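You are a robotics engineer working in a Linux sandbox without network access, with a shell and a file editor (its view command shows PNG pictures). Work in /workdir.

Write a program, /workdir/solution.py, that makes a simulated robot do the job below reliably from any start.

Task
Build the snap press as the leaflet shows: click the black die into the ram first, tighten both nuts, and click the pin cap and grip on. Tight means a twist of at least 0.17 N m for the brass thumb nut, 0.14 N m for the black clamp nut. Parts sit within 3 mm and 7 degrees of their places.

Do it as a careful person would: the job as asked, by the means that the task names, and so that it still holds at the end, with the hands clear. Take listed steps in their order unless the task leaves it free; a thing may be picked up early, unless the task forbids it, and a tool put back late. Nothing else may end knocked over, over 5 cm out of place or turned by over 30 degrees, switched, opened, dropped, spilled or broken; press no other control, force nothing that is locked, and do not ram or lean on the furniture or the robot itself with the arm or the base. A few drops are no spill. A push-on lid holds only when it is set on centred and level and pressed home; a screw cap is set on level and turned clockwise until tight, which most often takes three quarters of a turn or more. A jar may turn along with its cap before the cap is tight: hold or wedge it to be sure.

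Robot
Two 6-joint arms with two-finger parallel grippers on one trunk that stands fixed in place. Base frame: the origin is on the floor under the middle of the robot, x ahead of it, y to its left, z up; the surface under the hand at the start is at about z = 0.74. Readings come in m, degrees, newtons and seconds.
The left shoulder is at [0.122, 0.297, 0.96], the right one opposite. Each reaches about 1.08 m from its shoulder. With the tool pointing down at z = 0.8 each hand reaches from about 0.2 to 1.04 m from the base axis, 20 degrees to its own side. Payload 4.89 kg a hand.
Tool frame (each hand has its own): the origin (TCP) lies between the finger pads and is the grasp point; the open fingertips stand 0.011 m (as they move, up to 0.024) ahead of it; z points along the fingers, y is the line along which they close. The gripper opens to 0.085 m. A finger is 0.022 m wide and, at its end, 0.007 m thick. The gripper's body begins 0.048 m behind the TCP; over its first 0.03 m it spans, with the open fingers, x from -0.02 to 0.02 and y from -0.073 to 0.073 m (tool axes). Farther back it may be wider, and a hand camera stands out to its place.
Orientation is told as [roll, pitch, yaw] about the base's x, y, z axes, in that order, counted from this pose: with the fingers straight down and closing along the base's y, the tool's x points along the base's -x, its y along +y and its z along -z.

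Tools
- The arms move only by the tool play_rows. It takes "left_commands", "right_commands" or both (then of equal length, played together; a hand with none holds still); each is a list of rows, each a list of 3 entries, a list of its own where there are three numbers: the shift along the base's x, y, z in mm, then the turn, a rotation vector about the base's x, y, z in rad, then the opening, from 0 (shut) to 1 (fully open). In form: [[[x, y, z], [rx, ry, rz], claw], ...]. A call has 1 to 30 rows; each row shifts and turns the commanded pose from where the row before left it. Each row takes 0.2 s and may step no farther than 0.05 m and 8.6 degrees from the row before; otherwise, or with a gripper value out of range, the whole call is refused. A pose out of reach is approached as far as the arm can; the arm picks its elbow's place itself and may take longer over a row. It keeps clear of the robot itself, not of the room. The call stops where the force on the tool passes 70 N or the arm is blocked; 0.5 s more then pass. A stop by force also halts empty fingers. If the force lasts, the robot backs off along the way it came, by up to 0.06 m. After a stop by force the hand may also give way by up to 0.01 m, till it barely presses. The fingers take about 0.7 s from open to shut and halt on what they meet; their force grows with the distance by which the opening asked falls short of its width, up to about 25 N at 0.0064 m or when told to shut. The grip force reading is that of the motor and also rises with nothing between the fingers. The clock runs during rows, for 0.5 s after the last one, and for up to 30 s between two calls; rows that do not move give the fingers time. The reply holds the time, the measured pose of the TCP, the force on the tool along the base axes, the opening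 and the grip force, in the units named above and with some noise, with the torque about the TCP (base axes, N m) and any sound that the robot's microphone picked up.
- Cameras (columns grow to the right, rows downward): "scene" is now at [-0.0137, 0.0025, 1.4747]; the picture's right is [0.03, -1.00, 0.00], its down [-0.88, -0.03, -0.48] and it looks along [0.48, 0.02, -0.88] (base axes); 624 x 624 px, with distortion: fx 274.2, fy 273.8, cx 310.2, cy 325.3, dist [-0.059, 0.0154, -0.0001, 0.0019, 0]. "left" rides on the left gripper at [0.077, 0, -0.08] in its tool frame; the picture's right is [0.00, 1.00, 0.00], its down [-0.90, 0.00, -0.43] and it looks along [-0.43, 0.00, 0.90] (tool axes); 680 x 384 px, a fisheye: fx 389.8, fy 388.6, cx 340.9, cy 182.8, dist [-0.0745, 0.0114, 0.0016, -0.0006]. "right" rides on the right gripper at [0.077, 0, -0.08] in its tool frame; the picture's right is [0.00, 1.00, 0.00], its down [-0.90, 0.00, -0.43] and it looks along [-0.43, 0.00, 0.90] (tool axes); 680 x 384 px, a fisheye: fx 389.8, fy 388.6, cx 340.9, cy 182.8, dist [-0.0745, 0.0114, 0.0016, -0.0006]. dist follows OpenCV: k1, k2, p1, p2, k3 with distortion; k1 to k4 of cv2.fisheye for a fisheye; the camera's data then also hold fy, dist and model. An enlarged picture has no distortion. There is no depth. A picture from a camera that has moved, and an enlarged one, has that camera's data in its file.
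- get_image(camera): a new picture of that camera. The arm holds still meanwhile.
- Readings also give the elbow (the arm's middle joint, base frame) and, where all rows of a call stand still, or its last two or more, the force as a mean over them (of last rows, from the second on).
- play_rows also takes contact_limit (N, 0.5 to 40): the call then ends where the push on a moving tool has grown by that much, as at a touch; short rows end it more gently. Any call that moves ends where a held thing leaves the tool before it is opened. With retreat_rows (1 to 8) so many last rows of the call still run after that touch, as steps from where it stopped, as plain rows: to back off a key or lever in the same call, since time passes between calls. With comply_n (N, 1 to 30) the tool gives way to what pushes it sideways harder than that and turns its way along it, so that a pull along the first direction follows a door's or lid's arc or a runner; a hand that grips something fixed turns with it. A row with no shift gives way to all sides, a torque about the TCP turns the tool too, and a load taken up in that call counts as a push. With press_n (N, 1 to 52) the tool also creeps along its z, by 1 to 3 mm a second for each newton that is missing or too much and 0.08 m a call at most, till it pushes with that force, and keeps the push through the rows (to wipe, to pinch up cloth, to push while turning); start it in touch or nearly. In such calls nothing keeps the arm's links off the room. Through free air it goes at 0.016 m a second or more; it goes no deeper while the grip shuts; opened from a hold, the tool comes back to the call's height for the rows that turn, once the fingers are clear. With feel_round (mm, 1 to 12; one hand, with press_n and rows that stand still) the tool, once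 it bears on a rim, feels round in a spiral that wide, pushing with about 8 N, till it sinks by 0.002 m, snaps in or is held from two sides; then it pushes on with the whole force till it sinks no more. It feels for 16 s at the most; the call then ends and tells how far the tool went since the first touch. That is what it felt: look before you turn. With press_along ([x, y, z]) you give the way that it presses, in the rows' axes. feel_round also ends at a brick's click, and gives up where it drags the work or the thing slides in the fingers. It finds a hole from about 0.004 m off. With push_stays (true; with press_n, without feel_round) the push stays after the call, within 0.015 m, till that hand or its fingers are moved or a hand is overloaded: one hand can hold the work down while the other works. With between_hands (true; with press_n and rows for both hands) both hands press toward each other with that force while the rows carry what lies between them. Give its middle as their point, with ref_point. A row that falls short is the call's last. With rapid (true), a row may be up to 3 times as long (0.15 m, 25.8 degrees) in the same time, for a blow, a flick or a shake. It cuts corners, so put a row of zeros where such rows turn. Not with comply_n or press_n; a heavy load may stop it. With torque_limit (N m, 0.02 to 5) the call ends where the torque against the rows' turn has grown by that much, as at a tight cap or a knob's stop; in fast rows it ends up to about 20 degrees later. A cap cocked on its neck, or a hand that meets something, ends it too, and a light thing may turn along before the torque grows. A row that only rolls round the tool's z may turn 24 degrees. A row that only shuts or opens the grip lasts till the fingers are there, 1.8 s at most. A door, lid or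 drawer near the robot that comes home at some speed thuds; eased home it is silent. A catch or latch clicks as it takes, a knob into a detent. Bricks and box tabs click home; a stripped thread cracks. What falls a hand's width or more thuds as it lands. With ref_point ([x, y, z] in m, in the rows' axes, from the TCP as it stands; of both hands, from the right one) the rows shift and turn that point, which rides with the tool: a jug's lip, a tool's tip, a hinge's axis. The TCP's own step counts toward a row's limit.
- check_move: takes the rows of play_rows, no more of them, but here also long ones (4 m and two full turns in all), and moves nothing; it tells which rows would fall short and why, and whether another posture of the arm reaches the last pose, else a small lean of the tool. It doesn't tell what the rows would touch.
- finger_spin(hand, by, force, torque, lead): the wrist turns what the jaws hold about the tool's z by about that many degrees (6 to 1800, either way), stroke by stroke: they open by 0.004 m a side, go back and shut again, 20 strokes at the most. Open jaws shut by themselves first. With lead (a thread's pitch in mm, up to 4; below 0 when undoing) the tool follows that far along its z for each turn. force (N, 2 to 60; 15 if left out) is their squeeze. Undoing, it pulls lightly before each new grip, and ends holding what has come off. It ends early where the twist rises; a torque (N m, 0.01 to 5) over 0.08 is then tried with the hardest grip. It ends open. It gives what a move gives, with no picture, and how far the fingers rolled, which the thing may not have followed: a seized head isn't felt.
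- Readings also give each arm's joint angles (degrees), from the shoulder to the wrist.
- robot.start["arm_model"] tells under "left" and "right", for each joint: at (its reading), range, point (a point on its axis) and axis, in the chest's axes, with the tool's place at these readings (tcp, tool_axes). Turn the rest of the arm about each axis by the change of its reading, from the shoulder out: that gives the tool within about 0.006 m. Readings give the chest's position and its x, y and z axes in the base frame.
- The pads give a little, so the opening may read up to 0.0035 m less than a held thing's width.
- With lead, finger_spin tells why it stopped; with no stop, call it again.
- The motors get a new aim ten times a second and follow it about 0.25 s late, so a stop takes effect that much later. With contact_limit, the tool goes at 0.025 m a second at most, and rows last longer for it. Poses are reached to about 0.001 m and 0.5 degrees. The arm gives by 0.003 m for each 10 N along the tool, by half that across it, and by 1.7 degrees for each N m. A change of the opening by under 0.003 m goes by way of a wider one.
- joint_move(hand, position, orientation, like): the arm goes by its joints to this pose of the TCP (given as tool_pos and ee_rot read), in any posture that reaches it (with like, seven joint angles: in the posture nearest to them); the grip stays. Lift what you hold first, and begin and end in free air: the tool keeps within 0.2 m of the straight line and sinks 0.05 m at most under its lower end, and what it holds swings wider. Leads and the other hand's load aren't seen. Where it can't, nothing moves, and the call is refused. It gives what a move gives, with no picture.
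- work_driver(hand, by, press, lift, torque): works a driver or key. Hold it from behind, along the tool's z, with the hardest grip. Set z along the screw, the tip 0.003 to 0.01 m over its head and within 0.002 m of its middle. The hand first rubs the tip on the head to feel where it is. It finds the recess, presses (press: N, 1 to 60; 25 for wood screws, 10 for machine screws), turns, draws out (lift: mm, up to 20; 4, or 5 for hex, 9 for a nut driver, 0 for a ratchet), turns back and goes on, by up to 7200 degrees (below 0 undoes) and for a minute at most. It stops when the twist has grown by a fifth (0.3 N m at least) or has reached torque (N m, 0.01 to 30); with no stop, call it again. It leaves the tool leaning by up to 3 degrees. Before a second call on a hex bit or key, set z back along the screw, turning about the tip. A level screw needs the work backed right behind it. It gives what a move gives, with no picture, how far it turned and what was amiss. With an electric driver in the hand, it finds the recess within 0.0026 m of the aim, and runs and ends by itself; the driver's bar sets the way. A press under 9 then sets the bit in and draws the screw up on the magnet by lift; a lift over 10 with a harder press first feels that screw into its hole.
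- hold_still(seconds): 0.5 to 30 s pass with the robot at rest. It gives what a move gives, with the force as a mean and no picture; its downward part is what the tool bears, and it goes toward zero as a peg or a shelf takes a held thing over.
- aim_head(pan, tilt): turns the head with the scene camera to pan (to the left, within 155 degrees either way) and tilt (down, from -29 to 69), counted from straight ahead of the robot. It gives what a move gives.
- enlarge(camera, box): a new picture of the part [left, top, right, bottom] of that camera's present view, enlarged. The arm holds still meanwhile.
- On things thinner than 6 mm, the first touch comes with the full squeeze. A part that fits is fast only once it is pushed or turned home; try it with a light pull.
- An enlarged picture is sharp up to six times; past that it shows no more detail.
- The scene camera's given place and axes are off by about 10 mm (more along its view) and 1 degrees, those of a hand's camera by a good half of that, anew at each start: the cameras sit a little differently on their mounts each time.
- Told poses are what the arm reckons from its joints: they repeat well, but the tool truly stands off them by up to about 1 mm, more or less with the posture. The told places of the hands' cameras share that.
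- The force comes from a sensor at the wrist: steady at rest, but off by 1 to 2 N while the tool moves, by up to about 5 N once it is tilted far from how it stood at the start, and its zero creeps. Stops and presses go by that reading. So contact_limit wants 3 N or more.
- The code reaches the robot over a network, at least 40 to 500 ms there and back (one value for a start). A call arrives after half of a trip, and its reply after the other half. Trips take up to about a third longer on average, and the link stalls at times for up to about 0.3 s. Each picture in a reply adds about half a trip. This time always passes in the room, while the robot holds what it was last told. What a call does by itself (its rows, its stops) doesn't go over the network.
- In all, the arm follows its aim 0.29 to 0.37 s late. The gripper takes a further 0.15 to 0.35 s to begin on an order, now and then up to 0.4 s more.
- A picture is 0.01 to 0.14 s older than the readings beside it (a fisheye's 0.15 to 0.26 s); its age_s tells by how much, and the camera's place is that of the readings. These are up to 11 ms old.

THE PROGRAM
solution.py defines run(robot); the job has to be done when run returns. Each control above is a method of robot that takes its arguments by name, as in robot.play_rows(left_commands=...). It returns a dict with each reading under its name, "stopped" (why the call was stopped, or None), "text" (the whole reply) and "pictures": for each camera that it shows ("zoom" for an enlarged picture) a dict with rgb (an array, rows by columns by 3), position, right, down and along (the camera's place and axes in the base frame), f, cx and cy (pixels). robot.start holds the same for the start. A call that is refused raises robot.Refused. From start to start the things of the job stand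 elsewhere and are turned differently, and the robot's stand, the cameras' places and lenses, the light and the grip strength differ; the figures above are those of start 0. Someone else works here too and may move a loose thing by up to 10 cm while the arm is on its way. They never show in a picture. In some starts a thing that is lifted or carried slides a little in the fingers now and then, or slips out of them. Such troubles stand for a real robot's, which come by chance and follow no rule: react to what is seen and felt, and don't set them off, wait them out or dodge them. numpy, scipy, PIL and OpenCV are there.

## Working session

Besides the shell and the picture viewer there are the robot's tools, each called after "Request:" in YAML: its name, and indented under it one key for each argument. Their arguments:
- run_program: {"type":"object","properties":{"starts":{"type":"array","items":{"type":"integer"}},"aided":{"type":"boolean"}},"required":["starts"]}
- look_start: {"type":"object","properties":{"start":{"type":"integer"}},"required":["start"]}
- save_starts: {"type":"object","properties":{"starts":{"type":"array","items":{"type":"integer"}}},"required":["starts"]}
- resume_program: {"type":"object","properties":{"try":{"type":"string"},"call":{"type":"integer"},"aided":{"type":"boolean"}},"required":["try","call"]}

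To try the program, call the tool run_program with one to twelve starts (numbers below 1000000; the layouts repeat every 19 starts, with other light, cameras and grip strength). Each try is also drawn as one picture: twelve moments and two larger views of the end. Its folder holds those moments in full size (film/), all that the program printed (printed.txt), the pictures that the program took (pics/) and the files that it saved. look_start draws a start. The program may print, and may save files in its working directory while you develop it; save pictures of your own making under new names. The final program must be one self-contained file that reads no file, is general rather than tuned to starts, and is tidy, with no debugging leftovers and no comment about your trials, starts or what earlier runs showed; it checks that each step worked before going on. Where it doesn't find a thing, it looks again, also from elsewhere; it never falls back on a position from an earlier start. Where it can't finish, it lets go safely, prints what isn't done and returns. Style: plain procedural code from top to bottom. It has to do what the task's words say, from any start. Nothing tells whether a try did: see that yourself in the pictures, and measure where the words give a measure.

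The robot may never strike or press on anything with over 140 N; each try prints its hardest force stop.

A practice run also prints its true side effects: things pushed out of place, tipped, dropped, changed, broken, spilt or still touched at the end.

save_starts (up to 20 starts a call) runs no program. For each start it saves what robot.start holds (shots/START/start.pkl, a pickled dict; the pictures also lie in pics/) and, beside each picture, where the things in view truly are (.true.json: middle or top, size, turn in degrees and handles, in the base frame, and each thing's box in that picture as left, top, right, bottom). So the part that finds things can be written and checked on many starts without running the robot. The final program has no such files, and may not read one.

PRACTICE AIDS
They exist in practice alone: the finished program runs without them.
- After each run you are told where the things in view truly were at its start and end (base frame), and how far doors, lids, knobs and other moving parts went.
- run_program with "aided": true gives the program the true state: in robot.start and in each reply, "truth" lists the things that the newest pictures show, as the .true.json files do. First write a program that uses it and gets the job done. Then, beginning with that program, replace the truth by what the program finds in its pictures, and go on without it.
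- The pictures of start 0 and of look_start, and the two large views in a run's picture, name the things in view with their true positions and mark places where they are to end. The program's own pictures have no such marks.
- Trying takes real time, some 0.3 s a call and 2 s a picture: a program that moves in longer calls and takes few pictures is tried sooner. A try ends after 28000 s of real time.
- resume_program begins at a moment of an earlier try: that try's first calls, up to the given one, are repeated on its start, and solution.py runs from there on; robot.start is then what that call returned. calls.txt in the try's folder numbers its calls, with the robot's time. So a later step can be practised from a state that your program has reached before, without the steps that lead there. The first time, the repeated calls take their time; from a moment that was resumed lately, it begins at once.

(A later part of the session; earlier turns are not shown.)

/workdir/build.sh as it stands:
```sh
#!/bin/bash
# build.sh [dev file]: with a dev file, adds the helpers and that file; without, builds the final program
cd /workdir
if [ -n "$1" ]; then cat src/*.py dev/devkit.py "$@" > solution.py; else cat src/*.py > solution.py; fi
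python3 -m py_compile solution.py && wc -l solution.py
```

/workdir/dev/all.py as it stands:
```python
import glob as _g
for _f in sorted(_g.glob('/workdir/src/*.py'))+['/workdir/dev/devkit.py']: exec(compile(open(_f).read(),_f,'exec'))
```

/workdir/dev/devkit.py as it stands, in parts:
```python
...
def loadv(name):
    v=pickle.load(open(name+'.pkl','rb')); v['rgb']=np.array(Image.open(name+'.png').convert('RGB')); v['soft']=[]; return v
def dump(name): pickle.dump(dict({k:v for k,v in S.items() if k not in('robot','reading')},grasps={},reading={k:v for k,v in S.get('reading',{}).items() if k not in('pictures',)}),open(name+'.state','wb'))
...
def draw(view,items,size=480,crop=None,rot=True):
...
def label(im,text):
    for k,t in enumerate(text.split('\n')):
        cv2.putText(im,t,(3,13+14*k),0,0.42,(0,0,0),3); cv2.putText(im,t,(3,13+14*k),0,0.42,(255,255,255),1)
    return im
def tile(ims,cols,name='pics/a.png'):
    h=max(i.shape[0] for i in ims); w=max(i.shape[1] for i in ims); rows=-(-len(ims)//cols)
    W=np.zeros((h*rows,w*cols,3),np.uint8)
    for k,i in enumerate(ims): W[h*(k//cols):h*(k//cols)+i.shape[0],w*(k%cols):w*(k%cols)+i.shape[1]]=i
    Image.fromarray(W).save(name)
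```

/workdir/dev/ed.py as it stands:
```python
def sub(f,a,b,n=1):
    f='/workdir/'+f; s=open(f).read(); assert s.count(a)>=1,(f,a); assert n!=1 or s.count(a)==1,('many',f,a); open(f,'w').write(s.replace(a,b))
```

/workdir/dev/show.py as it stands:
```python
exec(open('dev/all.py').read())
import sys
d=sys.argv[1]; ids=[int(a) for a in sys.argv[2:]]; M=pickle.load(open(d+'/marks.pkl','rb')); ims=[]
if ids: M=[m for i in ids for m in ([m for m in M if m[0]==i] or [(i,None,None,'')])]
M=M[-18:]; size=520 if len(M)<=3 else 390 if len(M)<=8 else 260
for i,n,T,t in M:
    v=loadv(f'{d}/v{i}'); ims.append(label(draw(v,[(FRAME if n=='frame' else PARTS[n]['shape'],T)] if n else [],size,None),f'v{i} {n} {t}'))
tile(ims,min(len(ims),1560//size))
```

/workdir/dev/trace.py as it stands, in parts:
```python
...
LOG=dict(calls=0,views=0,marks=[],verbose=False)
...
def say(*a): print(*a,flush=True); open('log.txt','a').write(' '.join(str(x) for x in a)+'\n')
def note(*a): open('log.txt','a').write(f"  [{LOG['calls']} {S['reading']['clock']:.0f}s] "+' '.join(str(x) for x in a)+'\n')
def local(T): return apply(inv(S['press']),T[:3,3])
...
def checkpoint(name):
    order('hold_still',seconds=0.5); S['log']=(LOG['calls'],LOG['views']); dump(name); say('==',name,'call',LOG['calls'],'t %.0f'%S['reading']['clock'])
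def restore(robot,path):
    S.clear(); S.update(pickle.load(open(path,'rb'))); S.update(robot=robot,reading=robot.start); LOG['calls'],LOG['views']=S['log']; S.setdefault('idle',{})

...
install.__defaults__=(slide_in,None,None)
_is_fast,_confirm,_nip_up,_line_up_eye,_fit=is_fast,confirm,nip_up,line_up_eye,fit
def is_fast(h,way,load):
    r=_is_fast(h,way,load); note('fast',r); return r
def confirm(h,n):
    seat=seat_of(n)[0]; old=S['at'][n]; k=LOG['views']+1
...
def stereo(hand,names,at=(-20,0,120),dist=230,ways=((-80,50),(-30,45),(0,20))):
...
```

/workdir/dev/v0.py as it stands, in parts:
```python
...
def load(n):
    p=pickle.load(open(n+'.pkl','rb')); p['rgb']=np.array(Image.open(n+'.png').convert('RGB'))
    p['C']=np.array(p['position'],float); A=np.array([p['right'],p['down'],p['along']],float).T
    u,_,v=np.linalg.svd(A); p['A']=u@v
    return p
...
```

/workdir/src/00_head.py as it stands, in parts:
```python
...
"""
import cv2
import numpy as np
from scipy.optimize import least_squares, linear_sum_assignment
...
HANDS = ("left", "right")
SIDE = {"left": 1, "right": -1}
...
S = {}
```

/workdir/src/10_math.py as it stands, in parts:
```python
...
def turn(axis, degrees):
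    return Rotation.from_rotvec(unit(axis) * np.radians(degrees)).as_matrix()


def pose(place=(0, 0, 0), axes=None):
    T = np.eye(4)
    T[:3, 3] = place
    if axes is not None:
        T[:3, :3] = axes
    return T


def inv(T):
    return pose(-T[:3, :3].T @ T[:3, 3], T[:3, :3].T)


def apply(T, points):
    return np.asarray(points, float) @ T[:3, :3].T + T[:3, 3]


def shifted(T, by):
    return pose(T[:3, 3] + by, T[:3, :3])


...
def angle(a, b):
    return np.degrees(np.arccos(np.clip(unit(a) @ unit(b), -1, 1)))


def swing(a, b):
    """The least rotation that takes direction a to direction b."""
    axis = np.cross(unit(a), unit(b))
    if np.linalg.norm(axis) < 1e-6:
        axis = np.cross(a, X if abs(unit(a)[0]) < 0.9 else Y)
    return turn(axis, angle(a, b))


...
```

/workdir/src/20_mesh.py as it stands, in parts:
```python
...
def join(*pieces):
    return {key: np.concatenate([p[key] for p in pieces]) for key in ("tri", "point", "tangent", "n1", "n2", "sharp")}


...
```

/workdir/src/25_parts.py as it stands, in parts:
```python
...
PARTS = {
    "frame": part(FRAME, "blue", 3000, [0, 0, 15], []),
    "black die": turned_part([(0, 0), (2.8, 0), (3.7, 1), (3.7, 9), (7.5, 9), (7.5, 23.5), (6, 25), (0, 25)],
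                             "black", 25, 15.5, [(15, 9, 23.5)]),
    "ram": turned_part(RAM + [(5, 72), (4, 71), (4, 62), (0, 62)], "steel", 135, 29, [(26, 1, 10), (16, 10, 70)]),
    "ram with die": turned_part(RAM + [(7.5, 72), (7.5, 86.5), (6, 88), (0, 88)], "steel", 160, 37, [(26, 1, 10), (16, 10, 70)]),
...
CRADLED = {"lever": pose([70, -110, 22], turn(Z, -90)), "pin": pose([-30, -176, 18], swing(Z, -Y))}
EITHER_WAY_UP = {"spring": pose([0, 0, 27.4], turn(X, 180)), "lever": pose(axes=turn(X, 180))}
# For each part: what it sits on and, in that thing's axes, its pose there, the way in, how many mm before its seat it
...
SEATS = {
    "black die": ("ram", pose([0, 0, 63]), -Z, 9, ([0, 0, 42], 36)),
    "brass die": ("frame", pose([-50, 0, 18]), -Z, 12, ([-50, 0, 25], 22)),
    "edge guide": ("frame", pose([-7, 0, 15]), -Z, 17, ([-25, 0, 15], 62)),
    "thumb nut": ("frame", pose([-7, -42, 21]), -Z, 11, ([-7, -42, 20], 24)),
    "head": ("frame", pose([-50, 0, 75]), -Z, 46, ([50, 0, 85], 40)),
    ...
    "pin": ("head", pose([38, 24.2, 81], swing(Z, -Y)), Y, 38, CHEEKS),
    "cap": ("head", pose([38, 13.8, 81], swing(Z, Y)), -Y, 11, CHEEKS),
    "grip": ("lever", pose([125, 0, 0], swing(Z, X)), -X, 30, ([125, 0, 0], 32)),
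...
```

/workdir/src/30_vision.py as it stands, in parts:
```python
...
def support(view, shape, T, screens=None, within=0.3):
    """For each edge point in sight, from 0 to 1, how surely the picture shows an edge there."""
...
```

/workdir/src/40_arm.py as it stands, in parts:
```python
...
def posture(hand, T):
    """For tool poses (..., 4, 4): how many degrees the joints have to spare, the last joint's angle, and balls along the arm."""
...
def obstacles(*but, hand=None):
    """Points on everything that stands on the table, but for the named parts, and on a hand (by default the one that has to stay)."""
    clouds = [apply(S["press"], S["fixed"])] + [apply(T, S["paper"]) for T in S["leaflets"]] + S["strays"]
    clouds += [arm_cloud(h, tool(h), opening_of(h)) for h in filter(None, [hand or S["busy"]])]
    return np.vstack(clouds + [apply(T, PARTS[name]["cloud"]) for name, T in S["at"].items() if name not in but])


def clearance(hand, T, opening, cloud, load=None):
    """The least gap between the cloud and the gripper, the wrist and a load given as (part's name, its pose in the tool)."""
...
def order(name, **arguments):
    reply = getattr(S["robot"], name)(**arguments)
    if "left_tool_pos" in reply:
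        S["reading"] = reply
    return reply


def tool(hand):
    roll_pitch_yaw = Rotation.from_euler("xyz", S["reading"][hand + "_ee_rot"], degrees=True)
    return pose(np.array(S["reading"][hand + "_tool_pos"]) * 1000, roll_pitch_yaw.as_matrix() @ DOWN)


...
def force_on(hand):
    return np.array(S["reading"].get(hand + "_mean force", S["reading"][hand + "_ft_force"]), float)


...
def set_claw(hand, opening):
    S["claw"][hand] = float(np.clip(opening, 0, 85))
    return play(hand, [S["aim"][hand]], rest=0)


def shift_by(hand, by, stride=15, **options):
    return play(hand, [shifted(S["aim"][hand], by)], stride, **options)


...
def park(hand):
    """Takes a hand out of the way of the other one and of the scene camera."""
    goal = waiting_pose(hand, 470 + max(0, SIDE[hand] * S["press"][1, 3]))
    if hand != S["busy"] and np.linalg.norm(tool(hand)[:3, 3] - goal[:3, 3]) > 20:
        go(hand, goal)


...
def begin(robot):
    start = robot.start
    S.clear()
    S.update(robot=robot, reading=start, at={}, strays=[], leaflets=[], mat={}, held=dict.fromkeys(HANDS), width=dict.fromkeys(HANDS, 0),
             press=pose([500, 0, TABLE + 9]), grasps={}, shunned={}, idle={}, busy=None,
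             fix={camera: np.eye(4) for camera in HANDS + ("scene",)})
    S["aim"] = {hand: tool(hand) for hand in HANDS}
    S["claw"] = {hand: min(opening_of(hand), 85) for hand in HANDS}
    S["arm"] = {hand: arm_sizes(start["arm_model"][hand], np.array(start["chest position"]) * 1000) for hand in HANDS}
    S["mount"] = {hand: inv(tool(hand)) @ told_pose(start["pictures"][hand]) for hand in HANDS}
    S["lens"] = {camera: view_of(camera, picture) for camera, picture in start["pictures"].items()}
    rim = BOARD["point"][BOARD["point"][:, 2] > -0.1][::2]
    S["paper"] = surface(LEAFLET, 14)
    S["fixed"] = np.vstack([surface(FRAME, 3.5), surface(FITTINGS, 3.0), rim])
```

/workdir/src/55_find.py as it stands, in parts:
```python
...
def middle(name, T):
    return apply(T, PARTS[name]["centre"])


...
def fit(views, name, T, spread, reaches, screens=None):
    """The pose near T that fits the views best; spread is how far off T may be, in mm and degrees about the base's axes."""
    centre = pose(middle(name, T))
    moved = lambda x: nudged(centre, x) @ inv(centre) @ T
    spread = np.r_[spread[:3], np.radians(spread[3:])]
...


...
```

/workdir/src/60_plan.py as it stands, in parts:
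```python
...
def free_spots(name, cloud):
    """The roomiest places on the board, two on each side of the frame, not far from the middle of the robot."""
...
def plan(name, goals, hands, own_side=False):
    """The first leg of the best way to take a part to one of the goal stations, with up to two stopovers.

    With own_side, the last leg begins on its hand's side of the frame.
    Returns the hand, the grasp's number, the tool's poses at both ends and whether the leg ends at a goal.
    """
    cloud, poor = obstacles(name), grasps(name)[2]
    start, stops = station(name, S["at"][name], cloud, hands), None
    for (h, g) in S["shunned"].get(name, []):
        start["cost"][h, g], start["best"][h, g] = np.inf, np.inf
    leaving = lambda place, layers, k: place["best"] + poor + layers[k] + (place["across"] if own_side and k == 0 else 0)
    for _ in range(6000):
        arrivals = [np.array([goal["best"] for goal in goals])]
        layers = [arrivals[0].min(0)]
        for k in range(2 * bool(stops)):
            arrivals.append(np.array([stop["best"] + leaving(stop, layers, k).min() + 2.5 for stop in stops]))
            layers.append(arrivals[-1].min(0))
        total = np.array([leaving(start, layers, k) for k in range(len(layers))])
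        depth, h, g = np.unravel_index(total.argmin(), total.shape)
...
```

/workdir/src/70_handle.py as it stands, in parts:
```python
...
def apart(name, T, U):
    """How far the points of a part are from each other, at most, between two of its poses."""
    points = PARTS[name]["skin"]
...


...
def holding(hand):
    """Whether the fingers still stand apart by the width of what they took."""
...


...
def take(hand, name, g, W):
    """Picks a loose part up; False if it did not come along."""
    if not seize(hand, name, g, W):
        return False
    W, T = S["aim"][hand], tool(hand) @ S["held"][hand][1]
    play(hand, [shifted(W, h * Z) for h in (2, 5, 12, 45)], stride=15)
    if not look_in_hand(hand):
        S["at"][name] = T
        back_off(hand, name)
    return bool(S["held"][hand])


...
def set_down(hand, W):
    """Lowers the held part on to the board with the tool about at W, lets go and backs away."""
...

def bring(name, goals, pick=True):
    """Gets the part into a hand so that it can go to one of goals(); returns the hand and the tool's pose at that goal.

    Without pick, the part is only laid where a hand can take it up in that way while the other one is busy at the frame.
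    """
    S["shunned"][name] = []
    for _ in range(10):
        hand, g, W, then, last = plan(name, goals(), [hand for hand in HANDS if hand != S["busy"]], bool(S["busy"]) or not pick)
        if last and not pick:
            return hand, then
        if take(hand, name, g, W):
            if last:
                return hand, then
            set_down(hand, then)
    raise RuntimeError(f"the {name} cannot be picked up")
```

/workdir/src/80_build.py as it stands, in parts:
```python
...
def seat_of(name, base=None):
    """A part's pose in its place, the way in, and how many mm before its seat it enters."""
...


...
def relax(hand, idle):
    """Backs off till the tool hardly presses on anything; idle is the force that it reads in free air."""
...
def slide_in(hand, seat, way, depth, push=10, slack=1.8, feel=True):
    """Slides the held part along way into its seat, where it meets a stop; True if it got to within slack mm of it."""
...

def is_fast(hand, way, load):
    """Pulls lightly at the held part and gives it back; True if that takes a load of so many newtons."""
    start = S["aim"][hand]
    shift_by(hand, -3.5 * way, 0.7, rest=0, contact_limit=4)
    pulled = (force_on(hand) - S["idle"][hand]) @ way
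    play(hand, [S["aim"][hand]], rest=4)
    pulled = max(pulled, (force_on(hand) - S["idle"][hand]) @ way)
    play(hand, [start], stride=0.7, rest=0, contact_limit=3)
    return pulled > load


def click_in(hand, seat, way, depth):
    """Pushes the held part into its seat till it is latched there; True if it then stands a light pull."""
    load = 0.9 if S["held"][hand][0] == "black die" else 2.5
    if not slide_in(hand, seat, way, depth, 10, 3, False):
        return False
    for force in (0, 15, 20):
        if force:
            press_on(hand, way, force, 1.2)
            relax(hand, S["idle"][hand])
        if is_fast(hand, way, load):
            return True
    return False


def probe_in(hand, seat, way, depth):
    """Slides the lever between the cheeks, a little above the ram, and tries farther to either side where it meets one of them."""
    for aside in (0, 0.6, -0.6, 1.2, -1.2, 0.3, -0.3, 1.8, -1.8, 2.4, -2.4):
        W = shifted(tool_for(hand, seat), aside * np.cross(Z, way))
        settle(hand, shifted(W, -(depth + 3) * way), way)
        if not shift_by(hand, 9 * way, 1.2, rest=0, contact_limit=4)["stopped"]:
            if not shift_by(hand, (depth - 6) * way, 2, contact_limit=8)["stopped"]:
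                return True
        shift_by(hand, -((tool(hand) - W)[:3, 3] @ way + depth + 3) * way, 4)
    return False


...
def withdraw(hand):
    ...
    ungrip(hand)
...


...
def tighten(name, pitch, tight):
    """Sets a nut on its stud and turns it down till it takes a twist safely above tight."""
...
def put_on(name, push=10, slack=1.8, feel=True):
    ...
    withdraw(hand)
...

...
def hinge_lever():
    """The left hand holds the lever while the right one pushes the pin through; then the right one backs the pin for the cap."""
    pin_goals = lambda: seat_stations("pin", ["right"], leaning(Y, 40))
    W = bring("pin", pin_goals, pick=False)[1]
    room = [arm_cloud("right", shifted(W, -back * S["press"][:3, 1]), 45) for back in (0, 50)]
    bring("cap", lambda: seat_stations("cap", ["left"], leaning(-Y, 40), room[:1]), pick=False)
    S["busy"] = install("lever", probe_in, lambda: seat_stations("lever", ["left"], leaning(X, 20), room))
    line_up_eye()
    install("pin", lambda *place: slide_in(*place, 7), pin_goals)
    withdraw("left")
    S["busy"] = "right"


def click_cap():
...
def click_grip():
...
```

View /workdir/pics/a.png

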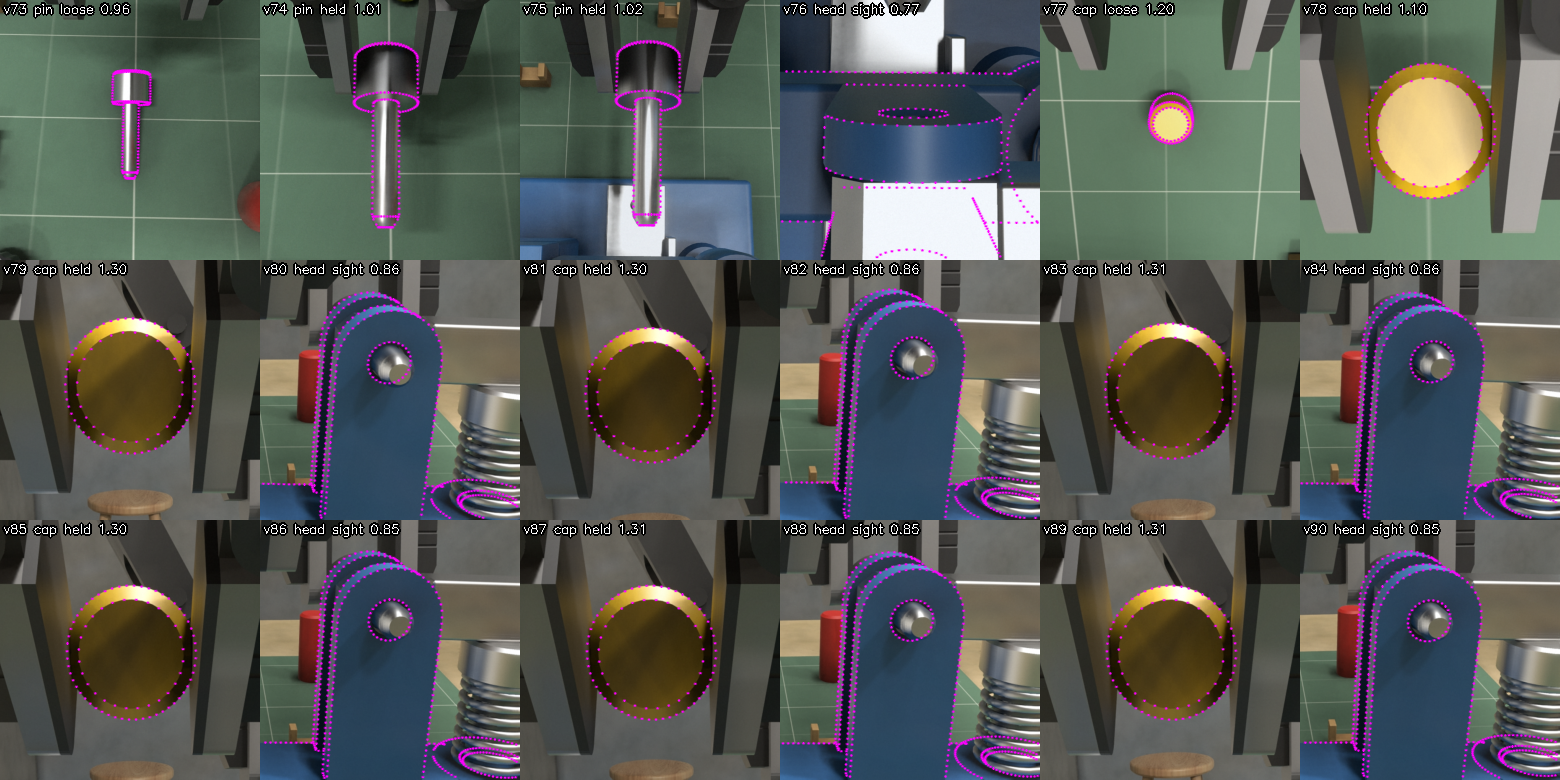

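```bash
cd /workdir && head -32 runs/012_start12/log.txt | cut -c1-230; cat > dev/w4.py <<'E'
exec(open('/workdir/dev/all.py').read())
S.update(pickle.load(open('/workdir/runs/025_start12/pin in.state','rb')))
marks=pickle.load(open('/workdir/runs/025_start12/marks.pkl','rb'))
ims=[]
for i,n,T,t in marks:
    if n=='head' and i>=80:
        v=loadv('/workdir/runs/025_start12/v%d'%i); P=T@SEATS['pin'][1]
        best=None
        for d in (0,2,4):
            U=fit([v],'pin',shifted(P,-d*Y),[0.15,2,0.15,.1,.1,.1],(2,1.4,1,.7,.5,.3),apply(T,PARTS['head']['shape']['tri']))
            s=support(v,PARTS['pin']['shape'],U,apply(T,PARTS['head']['shape']['tri'])).mean()
            if best is None or s>best[0]: best=s,U
        print(i,best[0],apply(inv(T),best[1][:3,3]))
        ims.append(label(draw(v,[(PARTS['pin']['shape'],best[1],apply(T,PARTS['head']['shape']['tri']))],300,crop=3),'v%d'%i))
tile(ims,6)
E
python3 dev/w4.py
```

```text
  [47 73s] plan black die (np.float64(0.7308485164535611), np.int64(0), [('left', 0), ('left', 0)]) 3.8s
  [50 82s] loose black die v17 l 1.12 moved 1.2 [-1.18 -0.08  0.  ] at [ 49.03 359.25   0.  ] tilt 0.0
  [52 86s] play_rows left {'contact_limit': 7} at [ 48.62 359.68  35.8 ] F [ 0.3 -0.7  0.2] M [0.09 0.05 0.02] op 29.5 {}
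  [55 89s] in hand black die v18 l 1.07 mid [-0.19 -0.02 20.19] d [-0.02 -0.02 -0.11] [ 0.05 -0.07 -0.  ] op 14.9 Fz -0.5 tool [-0.   -0.07  0.27]
  [58 92s] in hand black die v19 l 1.08 mid [-0.17 -0.08 20.19] d [ 0.02 -0.06  0.  ] [ 0.06  0.05 -0.  ] op 14.9 Fz -0.6 tool [ 0.07 -0.1   0.02]
  [59 92s] sight ram v20 s 0.71 d [-1.42  0.03 -0.12] [ 0.08 -0.16  0.  ]
  [63 100s] play_rows left {'contact_limit': 8} at [ 77.85 423.85  98.6 ] F [-1.4 -0.5  7.2] M [-0.02  0.06  0.02] op 14.9 {'heard': 'snap'}
  [63 100s] slid black die short -0.05 off [ 0.14  0.43 -0.05] origin [ 77.87 423.88  62.91]
  [64 101s] hold_still right {'seconds': 0.5} at [ -96.38 -461.3   339.6 ] F [ 0.67 -0.56 -0.3 ] M [0.08 0.07 0.  ] op 85.2 {}
== die met call 64 t 101
  [65 104s] play_rows left {'press_n': 10, 'press_along': [-0.0, -0.0, -1.0]} at [ 78.05 423.75  98.5 ] F [-1.73 -0.41  9.53] M [0.03 0.08 0.02] op 14.9 {}
  [65 104s] [-1.8 -0.5 10. ] [ 78.13 423.79  62.81]
  [66 107s] play_rows left {'press_n': 15, 'press_along': [-0.0, -0.0, -1.0]} at [ 78.45 423.55  98.6 ] F [-2.54 -0.47 14.18] M [0.02 0.09 0.01] op 14.9 {}
  [66 107s] [-2.5 -0.5 14.8] [ 78.53 423.59  62.91]
  [67 110s] play_rows left {'press_n': 20, 'press_along': [-0.0, -0.0, -1.0]} at [ 78.65 423.85  98.2 ] F [-2.19 -0.88 19.17] M [0.06 0.   0.01] op 14.9 {}
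  [67 110s] [-2.5 -0.9 21. ] [ 78.91 423.93  62.51]
  [68 113s] play_rows left {'press_n': 25, 'press_along': [-0.0, -0.0, -1.0]} at [ 79.25 423.86  94.2 ] F [-2.19 -1.09 22.72] M [0.03 0.03 0.02] op 14.9 {}
  [68 113s] [-2.5 -0.9 24.4] [ 79.53 423.88  58.51]
  [69 116s] play_rows left {'press_n': 30, 'press_along': [-0.0, -0.0, -1.0]} at [ 79.25 424.06  93.9 ] F [-2.25 -1.05 29.12] M [0.03 0.11 0.  ] op 14.9 {}
  [69 116s] [-1.9 -1.1 30.1] [ 79.59 424.09  58.21]
  [70 119s] play_rows left {'press_n': 35, 'press_along': [-0.0, -0.0, -1.0]} at [ 79.55 424.26  93.7 ] F [-2.74 -1.32 34.14] M [0.03 0.12 0.  ] op 14.9 {}
  [70 119s] [-2.6 -1.5 34.8] [ 79.96 424.24  58.01]
  [71 120s] hold_still right {'seconds': 1} at [ -97.28 -461.9   339.7 ] F [ 0.53 -0.57 -0.25] M [0.11 0.09 0.  ] op 85.2 {}
  [73 124s] hold_still right {'seconds': 1} at [ -96.78 -461.6   339.6 ] F [ 0.91 -0.55 -0.73] M [ 0.06  0.09 -0.01] op 85.2 {}
  [75 126s] play_rows left {'contact_limit': 3} at [ 78.65 424.25  94.1 ] F [ 0.9 -0.9  2.1] M [0.08 0.03 0.02] op 14.9 {'stopped': 'stopped in row 4 (left hand): the force on the too', 'heard': 'pop'}
  [79 130s] hold_still right {'seconds': 0.5} at [ -96.18 -461.5   339.6 ] F [ 0.05  0.22 -0.5 ] M [-0.01  0.01 -0.01] op 85.2 {}
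== die in call 79 t 130
  [79 130s] plan brass die (np.float64(1.5269914156513242), np.int64(0), [('right', 0), ('right', 0)]) 6.7s
  [85 149s] loose brass die v23 l 1.18 moved 0.7 [-0.6   0.35  0.14] at [ -9.43 119.35   0.14] tilt 0.0
  [87 153s] play_rows right {'contact_limit': 7} at [ -9.37 118.73  37.4 ] F [-0.3 -0.6 -0.2] M [ 0.08 -0.03  0.  ] op 36.4 {}
  [90 157s] in hand brass die v24 l 1.15 mid [ 0.1  -0.05 21.17] d [ 0.35 -0.05 -0.29] [ 0.13 -0.12  0.  ] op 22.1 Fz -2.1 tool [-0.21 -0.19  0.21]
  [93 160s] in hand brass die v25 l 1.16 mid [ 0.19 -0.01 21.06] d [ 0.09  0.04 -0.1 ] [0.12 0.07 0.  ] op 22.1 Fz -1.5 tool [-0.23  0.23  0.28]
80 0.7040055370368881 [38.   23.41 81.02]
82 0.5302768208676609 [38.02 22.86 81.01]
84 0.5206295322811022 [38.02 21.11 81.02]
86 0.529338936849687 [38.01 21.48 81.02]
88 0.5367605741898201 [38.01 21.31 81.03]
90 0.5152132950394074 [37.98 20.93 81.03]
```

```bash
cd /workdir && tail -40 runs/012_start12/solution.py | cut -c1-260 | grep -n -A22 "def run"; grep -n "ram\b\|black die" runs/012_start12/printed.txt | head; sed -n 68,80p runs/012_start12/calls.txt
```

```text
15:def run(robot):
16-    restore(robot,'/workdir/runs/010_start12/surveyed.state')
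17-    S['aim']={h:tool(h) for h in HANDS}
18-    off=pose([0,0,63])
19-    hand=fetch('black die',lambda:S['at']['ram']@off,25*Z)
20-    S['at']['ram']=sight(hand,'ram',box_of('ram',S['at']['ram'],8))
21-    slide_in(hand,S['at']['ram']@off,-Z,9,8)
22-    checkpoint('die met')
23-    for f in (10,15,20,25,30,35):
24-        r=press_on(hand,-Z,f,2); note(np.array(r[hand+'_ft_force']),local(tool(hand)@S['held'][hand][1]))
25-        if 'click' in r['text']: note(r['text'][-200:]); break
26-    order('hold_still',seconds=1)
27-    shift_by(hand,8*Z,2); order('hold_still',seconds=1); shot(hand,'ram with die',shifted(S['at']['ram'],8*Z))
28-    shift_by(hand,-10*Z,1,contact_limit=3)
29-    withdraw(hand); del S['at']['black die']; S['at']['ram with die']=S['at'].pop('ram'); shot(hand,'ram with die')
30-    checkpoint('die in')
31-    off=pose([-50,0,18])
32-    hand=fetch('brass die',lambda:S['press']@off,27*Z)
33-    P=sight(hand,'frame',apply(S['press'],corners([-75,-25,15],[-25,25,30])))
34-    slide_in(hand,P@off,-Z,12,10); withdraw(hand); shot(hand,'brass die')
35-    checkpoint('brass in')
36-    off=pose([-7,0,15])
37-    hand=fetch('edge guide',lambda:S['press']@off,32*Z)
68 112.9 s play_rows
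69 115.8 s play_rows
70 118.8 s play_rows
71 120.4 s hold_still
72 122.3 s play_rows
73 123.9 s hold_still
74 124.0 s enlarge
75 125.5 s play_rows
76 126.8 s play_rows
77 128.5 s play_rows
78 128.6 s enlarge
79 129.8 s hold_still
80 137.0 s check_move
```

View /workdir/pics/a.png

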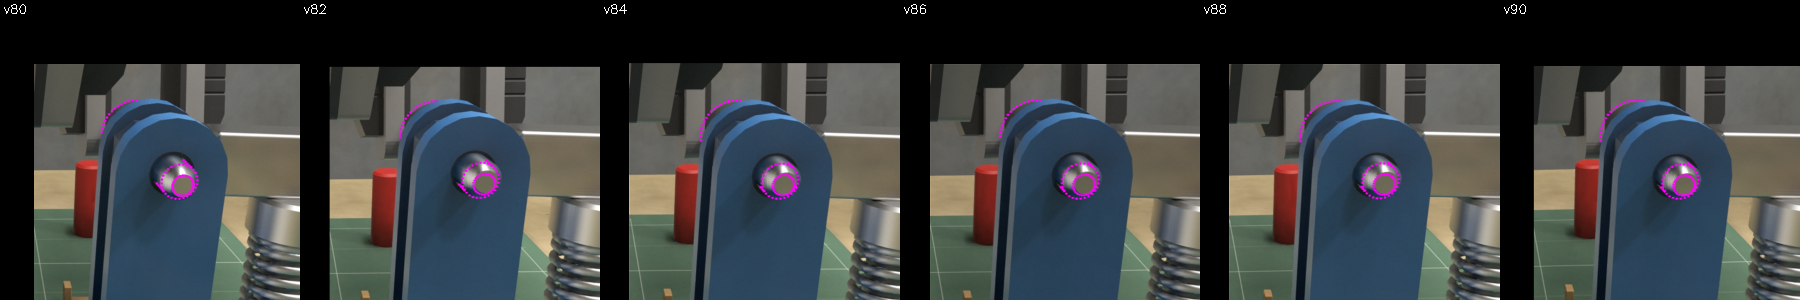

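```bash
cd /workdir && python3 - <<'E'
exec(open('/workdir/dev/ed.py').read())
s=open('src/80_build.py').read()
a=s.index('def is_fast('); b=s.index('def probe_in(')
s=s[:a]+'''def click_in(hand, seat, way, depth):
    """Pushes the held part into its seat, harder by steps, while a busy other hand pushes back; True if it was heard to click."""
    S["clicked"] = False
    if slide_in(hand, seat, way, depth, 10, 3, False):
        for _ in range(12):
            if S["clicked"] or (S["idle"][hand] - force_on(hand)) @ way > 18:
                break
            shift_by(hand, 0.8 * way)
            if S["busy"]:
                shift_by(S["busy"], -0.8 * way)
        for pushing in filter(None, [hand, S["busy"]]):
            relax(pushing, S["idle"][pushing])
    return S["clicked"]


'''+s[b:]
open('src/80_build.py','w').write(s)
sub('src/40_arm.py','''        S["reading"] = reply
    return reply''','''        S["reading"] = reply
    for sound in re.findall("snap|pop", str(reply.get("heard"))):
        S["clicked"] = sound == "snap"
    return reply''')
sub('src/00_head.py','import cv2\n','import re\n\nimport cv2\n')
sub('src/40_arm.py','grasps={}, shunned={}, idle={}, busy=None,','grasps={}, idle={}, taken={}, busy=None, clicked=False,')
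sub('src/60_plan.py','''    for (h, g) in S["shunned"].get(name, []):
        start["cost"][h, g], start["best"][h, g] = np.inf, np.inf
''','')
sub('src/70_handle.py','''    S["shunned"][name] = []
''','')
sub('src/70_handle.py','''    W, T = S["aim"][hand], tool(hand) @ S["held"][hand][1]
''','''    W, T = S["aim"][hand], tool(hand) @ S["held"][hand][1]
    S["taken"][hand] = W
''')
sub('src/70_handle.py','''def bring(name, goals, pick=True):''','''def lay_aside(hand):
    """Sets the held part down on a free spot, turned as it was when it was taken."""
    name, H = S["held"][hand]
    cloud, W = obstacles(), S["taken"][hand]
    for spot in sorted(free_spots(name, cloud), key=lambda spot: -SIDE[hand] * (spot - S["press"][:3, 3])[1]):
        there = shifted(W, (spot - middle(name, W @ H)) * [1, 1, 0])
        if posture(hand, there)[0] > 1 and clearance(hand, there, S["width"][hand] + 12, cloud) > 2:
            return set_down(hand, there)
    set_down(hand, W)


def bring(name, goals, pick=True):''')
sub('dev/trace.py','''_is_fast,_confirm,_nip_up,_line_up_eye,_fit=is_fast,confirm,nip_up,line_up_eye,fit
def is_fast(h,way,load):
    r=_is_fast(h,way,load); note('fast',r); return r
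''','''_confirm,_nip_up,_line_up_eye,_fit=confirm,nip_up,line_up_eye,fit
''')
sub('dev/trace.py',"S.setdefault('idle',{})","S.setdefault('idle',{}); S.setdefault('taken',{}); S.setdefault('clicked',False)")
E
cat > src/90_run.py <<'E'


# ---------------------------------------------------------------- the job

def free_hands():
    """Lets go of a part that is in its place, lays any other aside, and parks both hands."""
    for hand in HANDS:
        if S["held"][hand] and not holding(hand):
            S["held"][hand], S["width"][hand] = None, 0
        if S["held"][hand]:
            name, H = S["held"][hand]
            if SEATS.get(name, [None])[0] in (*S["at"], "frame") and apart(name, tool(hand) @ H, seat_of(name)[0]) < SEATS[name][3] + 3:
                withdraw(hand)
            else:
                lay_aside(hand)
    S["busy"] = None
    for hand in HANDS:
        park(hand)


STEPS = [
    ("find the kit", [], survey),
    ("click the black die into the ram", ["black die", "ram"], click_die),
    ("put the brass die in the anvil", ["brass die"], lambda: put_on("brass die")),
    ("lay the edge guide over the studs", ["edge guide"], lambda: put_on("edge guide")),
    ("tighten the thumb nut", ["thumb nut"], lambda: tighten("thumb nut", 1.0, 0.17)),
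    ("put the head on the column", ["head"], lambda: put_on("head")),
    ("tighten the clamp nut", ["clamp nut"], lambda: tighten("clamp nut", 1.25, 0.14)),
    ("stand the spring on the head", ["spring"], lambda: put_on("spring", push=4, feel=False)),
    ("put the ram through the spring", ["ram with die"], lambda: put_on("ram with die", push=8, slack=4)),
    ("pin the lever to the head", ["lever", "pin", "cap"], hinge_lever),
    ("click the cap on the pin", ["cap"], click_cap),
    ("click the grip on the lever", ["grip"], click_grip),
]


def attempt(action):
    """Runs the action; False, with the trouble printed, if it could not be finished."""
    try:
        action()
        return True
    except (RuntimeError, S["robot"].Refused) as trouble:
        print(f"Trouble: {trouble}.")
        return False


def perform(parts, step):
    """Does a step, and starts it afresh if it goes wrong; True once it has worked."""
    for _ in range(3):
        lost = [name for name in parts if name not in S["at"] and name not in [load[0] for load in S["held"].values() if load]]
        if (not lost or attempt(lambda: seek(lost))) and attempt(step):
            return True
        attempt(free_hands)
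    return False


def run(robot):
    begin(robot)
    for done, (_, parts, step) in enumerate(STEPS):
        if not perform(parts, step):
            print("Not done: " + "; ".join(words for words, _, _ in STEPS[done:]) + ".")
            return
    attempt(free_hands)
    print("The snap press is built.")
E
cat > dev/full.py <<'E'
import traceback
_perform=perform
def attempt(action):
    try: action(); return True
    except (RuntimeError,S['robot'].Refused) as e:
        say('TROUBLE',LOG['calls'],str(e)[:150]); open('log.txt','a').write(traceback.format_exc()[-1500:]); dump('trouble%d'%LOG['calls']); return False
def perform(parts,step):
    ok=_perform(parts,step); n=[w for w,p,s in STEPS if s is step][0]; k=[s for w,p,s in STEPS].index(step)
    order('hold_still',seconds=0.5); S['log']=(LOG['calls'],LOG['views']); dump('step%d'%k); note('==',k,n,ok); return ok
_seek=seek
def seek(names):
    note('SEEK',names)
    _seek(names); note('sought',{n:(local(S['at'][n]).round().tolist(),round(angle(S['at'][n][:3,2],Z)),round(S['scores'][n],2).item()) for n in names})
def carry_on(robot,path,first,last=99):
    restore(robot,path)
    for words,parts,step in STEPS[first:last+1]:
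        if not perform(parts,step): say('NOT DONE',words); return
    attempt(free_hands); say('BUILT')
E
cat > dev/m4.py <<'E'
def run(robot):
    restore(robot,'/workdir/runs/019_start12/cap staged.state')
    hinge_lever(); checkpoint('pin in')
    click_cap(); checkpoint('cap on')
    park('left'); set_claw('right',85); stereo('right',['head','lever','pin']); checkpoint('hinged')
    click_grip(); checkpoint('grip on'); park('right'); set_claw('left',85); stereo('left',['lever','grip','cap'],at=(-100,0,150),dist=300)
E
./build.sh dev/trace.py dev/full.py dev/m4.py
```

```text
2073 solution.py
```

Request:
resume_program:
  try: "019_start12"
  call: 251

```text
start 12: the program ran to its end; ended at 759 s after 160 calls; force stops 0; side effects: none; picture: runs/026_start12/film.png
truly, at the start (base frame, m): brass die middle [0.528, 0.069, 0.761], turned -43.0 degrees; edge guide middle [0.336, -0.008, 0.76], turned 119.0 degrees; press head middle [0.555, 0.212, 0.796], turned 124.0 degrees; return spring middle [0.509, 0.376, 0.763], turned 155.0 degrees; ram middle [0.616, 0.373, 0.785], turned 135.0 degrees; press lever middle [0.607, -0.232, 0.771], turned 0.0 degrees; pivot pin middle [0.507, -0.253, 0.767], turned -103.0 degrees; brass thumb nut middle [0.634, -0.359, 0.757], turned -168.0 degrees; black clamp nut middle [0.45, -0.289, 0.757], turned -152.0 degrees; black die middle [0.587, 0.309, 0.761], turned 136.0 degrees; lever grip middle [0.488, -0.414, 0.779], turned 157.0 degrees; pin cap middle [0.429, -0.428, 0.757], turned -21.0 degrees; press frame middle [0.537, -0.05, 0.809], turned -90.0 degrees; snap press leaflet middle [0.782, -0.08, 0.873], turned -91.0 degrees; snap press kit board middle [0.507, -0.05, 0.755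], turned -90.0 degrees
truly, at the end (base frame, m): brass die middle [0.488, -0.049, 0.779], turned -46.0 degrees; edge guide middle [0.528, -0.049, 0.779], turned -90.0 degrees; press head middle [0.538, -0.049, 0.87], turned -90.0 degrees; return spring middle [0.487, -0.048, 0.871], turned 114.0 degrees; ram middle [0.487, -0.049, 0.859], turned 61.0 degrees; press lever middle [0.452, -0.05, 0.902], turned -90.0 degrees; pivot pin middle [0.524, -0.052, 0.905], turned -165.0 degrees; brass thumb nut middle [0.634, -0.359, 0.757], turned -168.0 degrees; black clamp nut middle [0.45, -0.289, 0.757], turned -152.0 degrees; black die middle [0.488, -0.049, 0.82], turned 70.0 degrees; lever grip middle [0.369, -0.05, 0.898], turned -83.0 degrees; pin cap middle [0.524, -0.027, 0.905], turned 0.0 degrees; press frame middle [0.537, -0.049, 0.809], turned -90.0 degrees; snap press kit board middle [0.507, -0.05, 0.755], turned -90.0 degrees
== pin in call 323 t 617
== cap on call 366 t 679
== hinged call 379 t 705
== grip on call 399 t 739
```

```bash
cd /workdir && sed -n '/== pin in/,$p' runs/026_start12/log.txt | cut -c1-220; python3 dev/show.py runs/026_start12 78 79 80 81 82 83 84 85 86 87 88 89 90 91 92 93 94 95
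```

```text
== pin in call 323 t 617
  [323 617s] plan cap (4.2, [('left', 45), ('left', 45)]) 0.3s
  [327 625s] loose cap v76 l 1.16 moved 0.4 [ 0.28 -0.21 -0.05] at [-12.27 296.83   0.07] tilt 0.0
  [332 632s] in hand cap v77 l 1.10 mid [-8.   -0.05 18.73] d [ 0.31 -0.05  0.28] [-0.   -0.21 -0.01] op 19.6 Fz -1.2 tool [ 0.47 -0.03 -0.32]
  [332 632s] vantage cap [45.   -0.14 35.  ] tool z [-0.   -0.71 -0.71] x [ 0.    0.71 -0.71]
  [335 639s] in hand cap v78 l 1.32 mid [-8.    0.06 18.72] d [ 0.    0.11 -0.01] [ 0.01 -0.1   0.01] op 19.6 Fz -0.6 tool [ 0.28  0.5  -0.03]
  [336 639s] sight head v79 s 0.85 n 229 d seat [ 0.9   0.16 -0.22] [-0.05 -0.12  0.01]
  [342 650s] play_rows left {'contact_limit': 10} at [-13.47  42.12 162.7 ] F [-0.2  8.4 -0.7] M [ 0.06  0.09 -0.12] op 19.6 {}
  [345 654s] slid cap True off [-0.26  1.52  1.37] origin [-13.55  16.35 156.25] load [-0.52  2.63 -1.97]
  [353 663s] play_rows right {} at [-13.58 -31.08 172.4 ] F [  0.9 -11.7   0.5] M [-0.1  -0.03  0.02] op 19.6 {'heard': 'snap'}
  [364 678s] confirm cap v80 s 0.91 n 106 [-13.5   15.83 155.78] off seat [-0.24  1.    1.03] tilt 0.8 yaw -95.2
  [365 678s] confirm pin v81 s 0.81 n 72 [-14.15  25.39 155.94] off seat [-0.86  0.16  0.97] tilt 0.1 yaw 88.1
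== cap on call 366 t 679
  [372 693s]   one head [-50.     0.43  73.45] [-0.45 -0.93  0.07]
  [372 693s]   one lever [-14.07  -0.29 154.09] [-0.02  3.13  0.47]
  [372 693s]   one pin [-13.58  24.83 156.24] [ 0.78 91.34  0.65]
  [375 696s]   one head [-50.55   0.97  73.89] [ 0.09 -0.94  0.2 ]
  [375 696s]   one lever [-14.17   1.87 155.85] [ 2.31 -0.77  1.43]
  [375 696s]   one pin [-14.48  25.01 156.61] [ 0.73 91.34  0.55]
  [378 700s]   one head [-49.82   1.33  73.41] [ 0.1  -0.99  0.  ]
  [378 700s]   one lever [-13.97   1.52 154.79] [-0.51  3.04  0.49]
  [378 700s]   one pin [-13.42  25.4  156.21] [ 0.85 91.34  0.08]
  [378 700s] stereo head [-49.91   1.33  73.49] [ 0.1  -0.94  0.01]
  [378 700s] stereo lever [-13.65   1.74 154.64] [-0.49  0.26  1.39]
  [378 700s] stereo pin [-13.3   25.37 155.81] [ 0.76 90.99  0.52]
== hinged call 379 t 705
  [379 705s] plan grip (2.8, [('right', 60), ('right', 31)]) 0.2s
  [382 712s] loose grip v85 l 1.29 moved 1.0 [ 0.88 -0.08 -0.11] at [ -47.93 -364.27   -0.07] tilt 0.0
  [387 719s] in hand grip v86 l 1.26 mid [ 1.31 -0.08 16.57] d [-0.   -0.08  0.17] [0.04 0.18 0.03] op 24.0 Fz -3.9 tool [-0.03  0.42  0.13]
  [387 719s] vantage grip [ 36.02 -44.19  35.  ] tool z [ 0.51  0.01 -0.86] x [-0.86 -0.02 -0.51]
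  [390 724s] in hand grip v87 l 1.23 mid [-0.8  -0.08 17.02] d [-2.11  0.    0.45] [0.02 1.18 0.04] op 23.6 Fz -0.9 tool [ 0.04  0.03 -0.38]
  [391 724s] sight lever v88 s 0.69 n 159 d seat [-0.18  0.26 -2.57] [ 0.02 -1.62 -0.69]
  [395 735s] play_rows right {'contact_limit': 10} at [-180.26   -1.21  163.5 ] F [-2.2  0.4 -1. ] M [-0.1  -0.15 -0.02] op 23.6 {'stopped': 'stopped in row 26 (right hand): the force on the t', 'heard': 'snap'}
  [395 735s] slid grip True off [-0.45  0.19  0.3 ] origin [-139.22   -0.89  150.89] load [ 0.07 -0.44 -0.61]
  [398 738s] confirm grip v89 s 0.89 n 210 [-138.92   -0.62  150.54] off seat [-0.15  0.56  0.05] tilt 0.3 yaw -169.1
== grip on call 399 t 739
  [405 751s]   one lever [-13.74   0.75 156.62] [-1.86 -2.48  1.23]
  [405 751s]   one grip [-137.71   -1.58  149.75] [-179.82   -1.51   -7.98]
  [405 751s]   one cap [-13.04  15.06 155.97] [  1.09 -88.92  -0.18]
  [408 755s]   one lever [-13.56   0.33 156.28] [-2.43 -2.53  0.76]
  [408 755s]   one grip [-137.03   -1.26  149.5 ] [-179.38   -1.26   -7.57]
  [408 755s]   one cap [-13.08  14.71 156.15] [  0.18 -89.08   0.01]
  [411 758s]   one lever [-13.48   0.18 154.44] [-0.41 -0.34  0.41]
  [411 758s]   one grip [-137.33   -0.59  148.84] [-179.51   -1.35   -7.1 ]
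  [411 758s]   one cap [-13.    14.6  155.77] [  0.34 -89.23   0.03]
  [411 758s] stereo lever [-12.93   0.17 156.06] [-1.52 -1.81  0.42]
  [411 758s] stereo grip [-137.43   -0.71  150.48] [-179.     -0.97   -8.33]
  [411 758s] stereo cap [-12.84  14.64 155.84] [  0.42 -89.13   0.02]Traceback (most recent call last):
  File "/workdir/dev/show.py", line 7, in <module>
    v=loadv(f'{d}/v{i}'); ims.append(label(draw(v,[(FRAME if n=='frame' else PARTS[n]['shape'],T)] if n else [],size,None),f'v{i} {n} {t}'))
  File "/workdir/dev/devkit.py", line 10, in loadv
    v=pickle.load(open(name+'.pkl','rb')); v['rgb']=np.array(Image.open(name+'.png').convert('RGB')); v['soft']=[]; return v
                  ~~~~^^^^^^^^^^^^^^^^^^
FileNotFoundError: [Errno 2] No such file or directory: 'runs/026_start12/v93.pkl'
```

```bash
cd /workdir && python3 dev/show.py runs/026_start12 81 82 83 84 88 89 90 91 92; ./build.sh dev/trace.py dev/full.py
```

```text
2067 solution.py
```

View /workdir/pics/a.png

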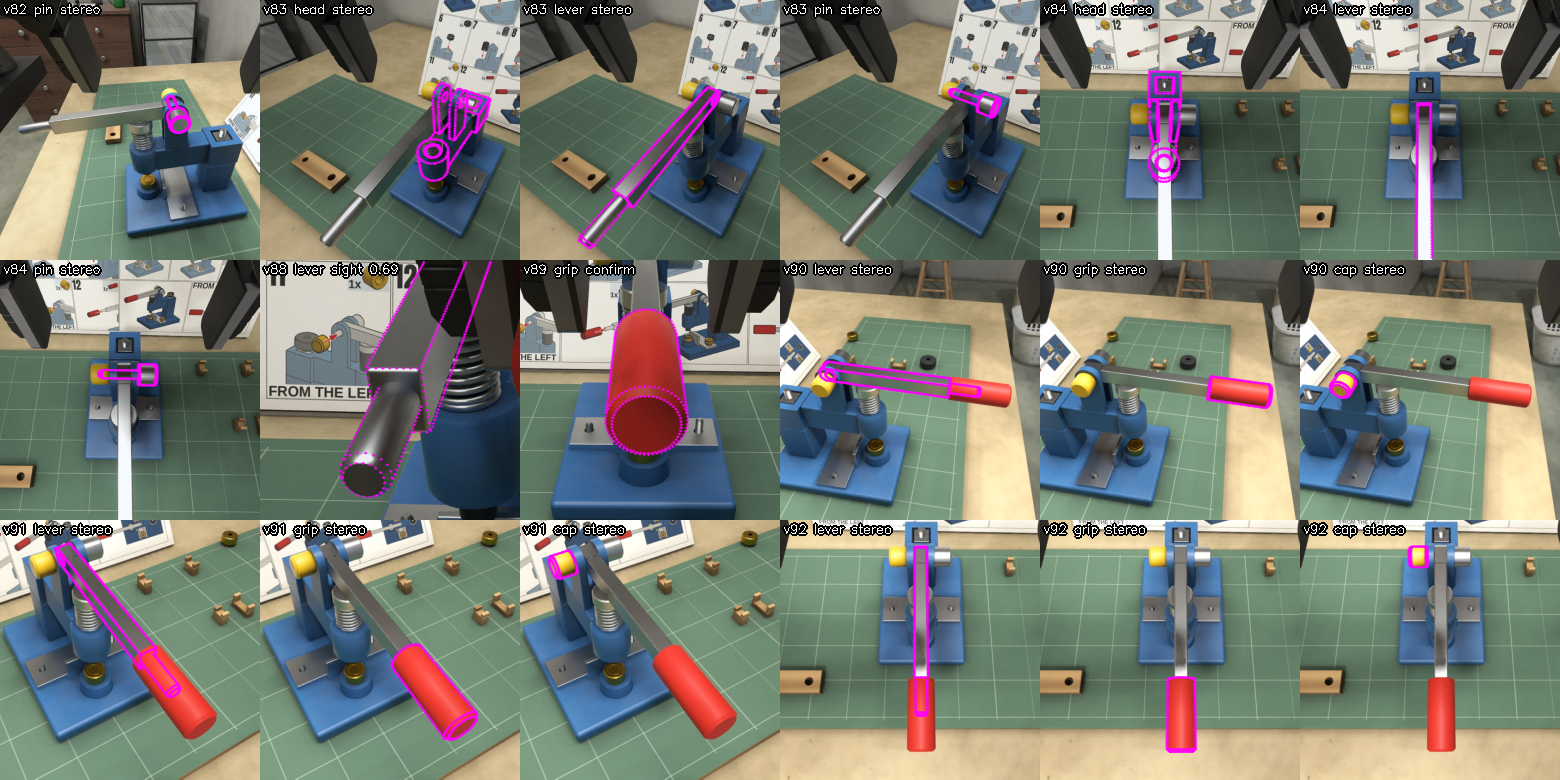

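```bash
cd /workdir && python3 - <<'E'
exec(open('/workdir/dev/ed.py').read())
sub('src/80_build.py','''    withdraw("left")
    S["busy"] = "right"
''','''    withdraw("left")
    S["at"]["lever"], S["busy"] = S["at"]["head"] @ HINGED, "right"
''')
sub('src/25_parts.py','''EITHER_WAY_UP =''','''HINGED = pose([38, 0, 81], turn(Z, 180) @ turn(Y, 1.4))
EITHER_WAY_UP =''')
sub('src/25_parts.py','''pose([38, 13.8, 81], swing(Z, Y))''','''pose([38, 14.2, 81], swing(Z, Y))''')
E
./build.sh dev/trace.py dev/full.py
```

```text
2068 solution.py
```

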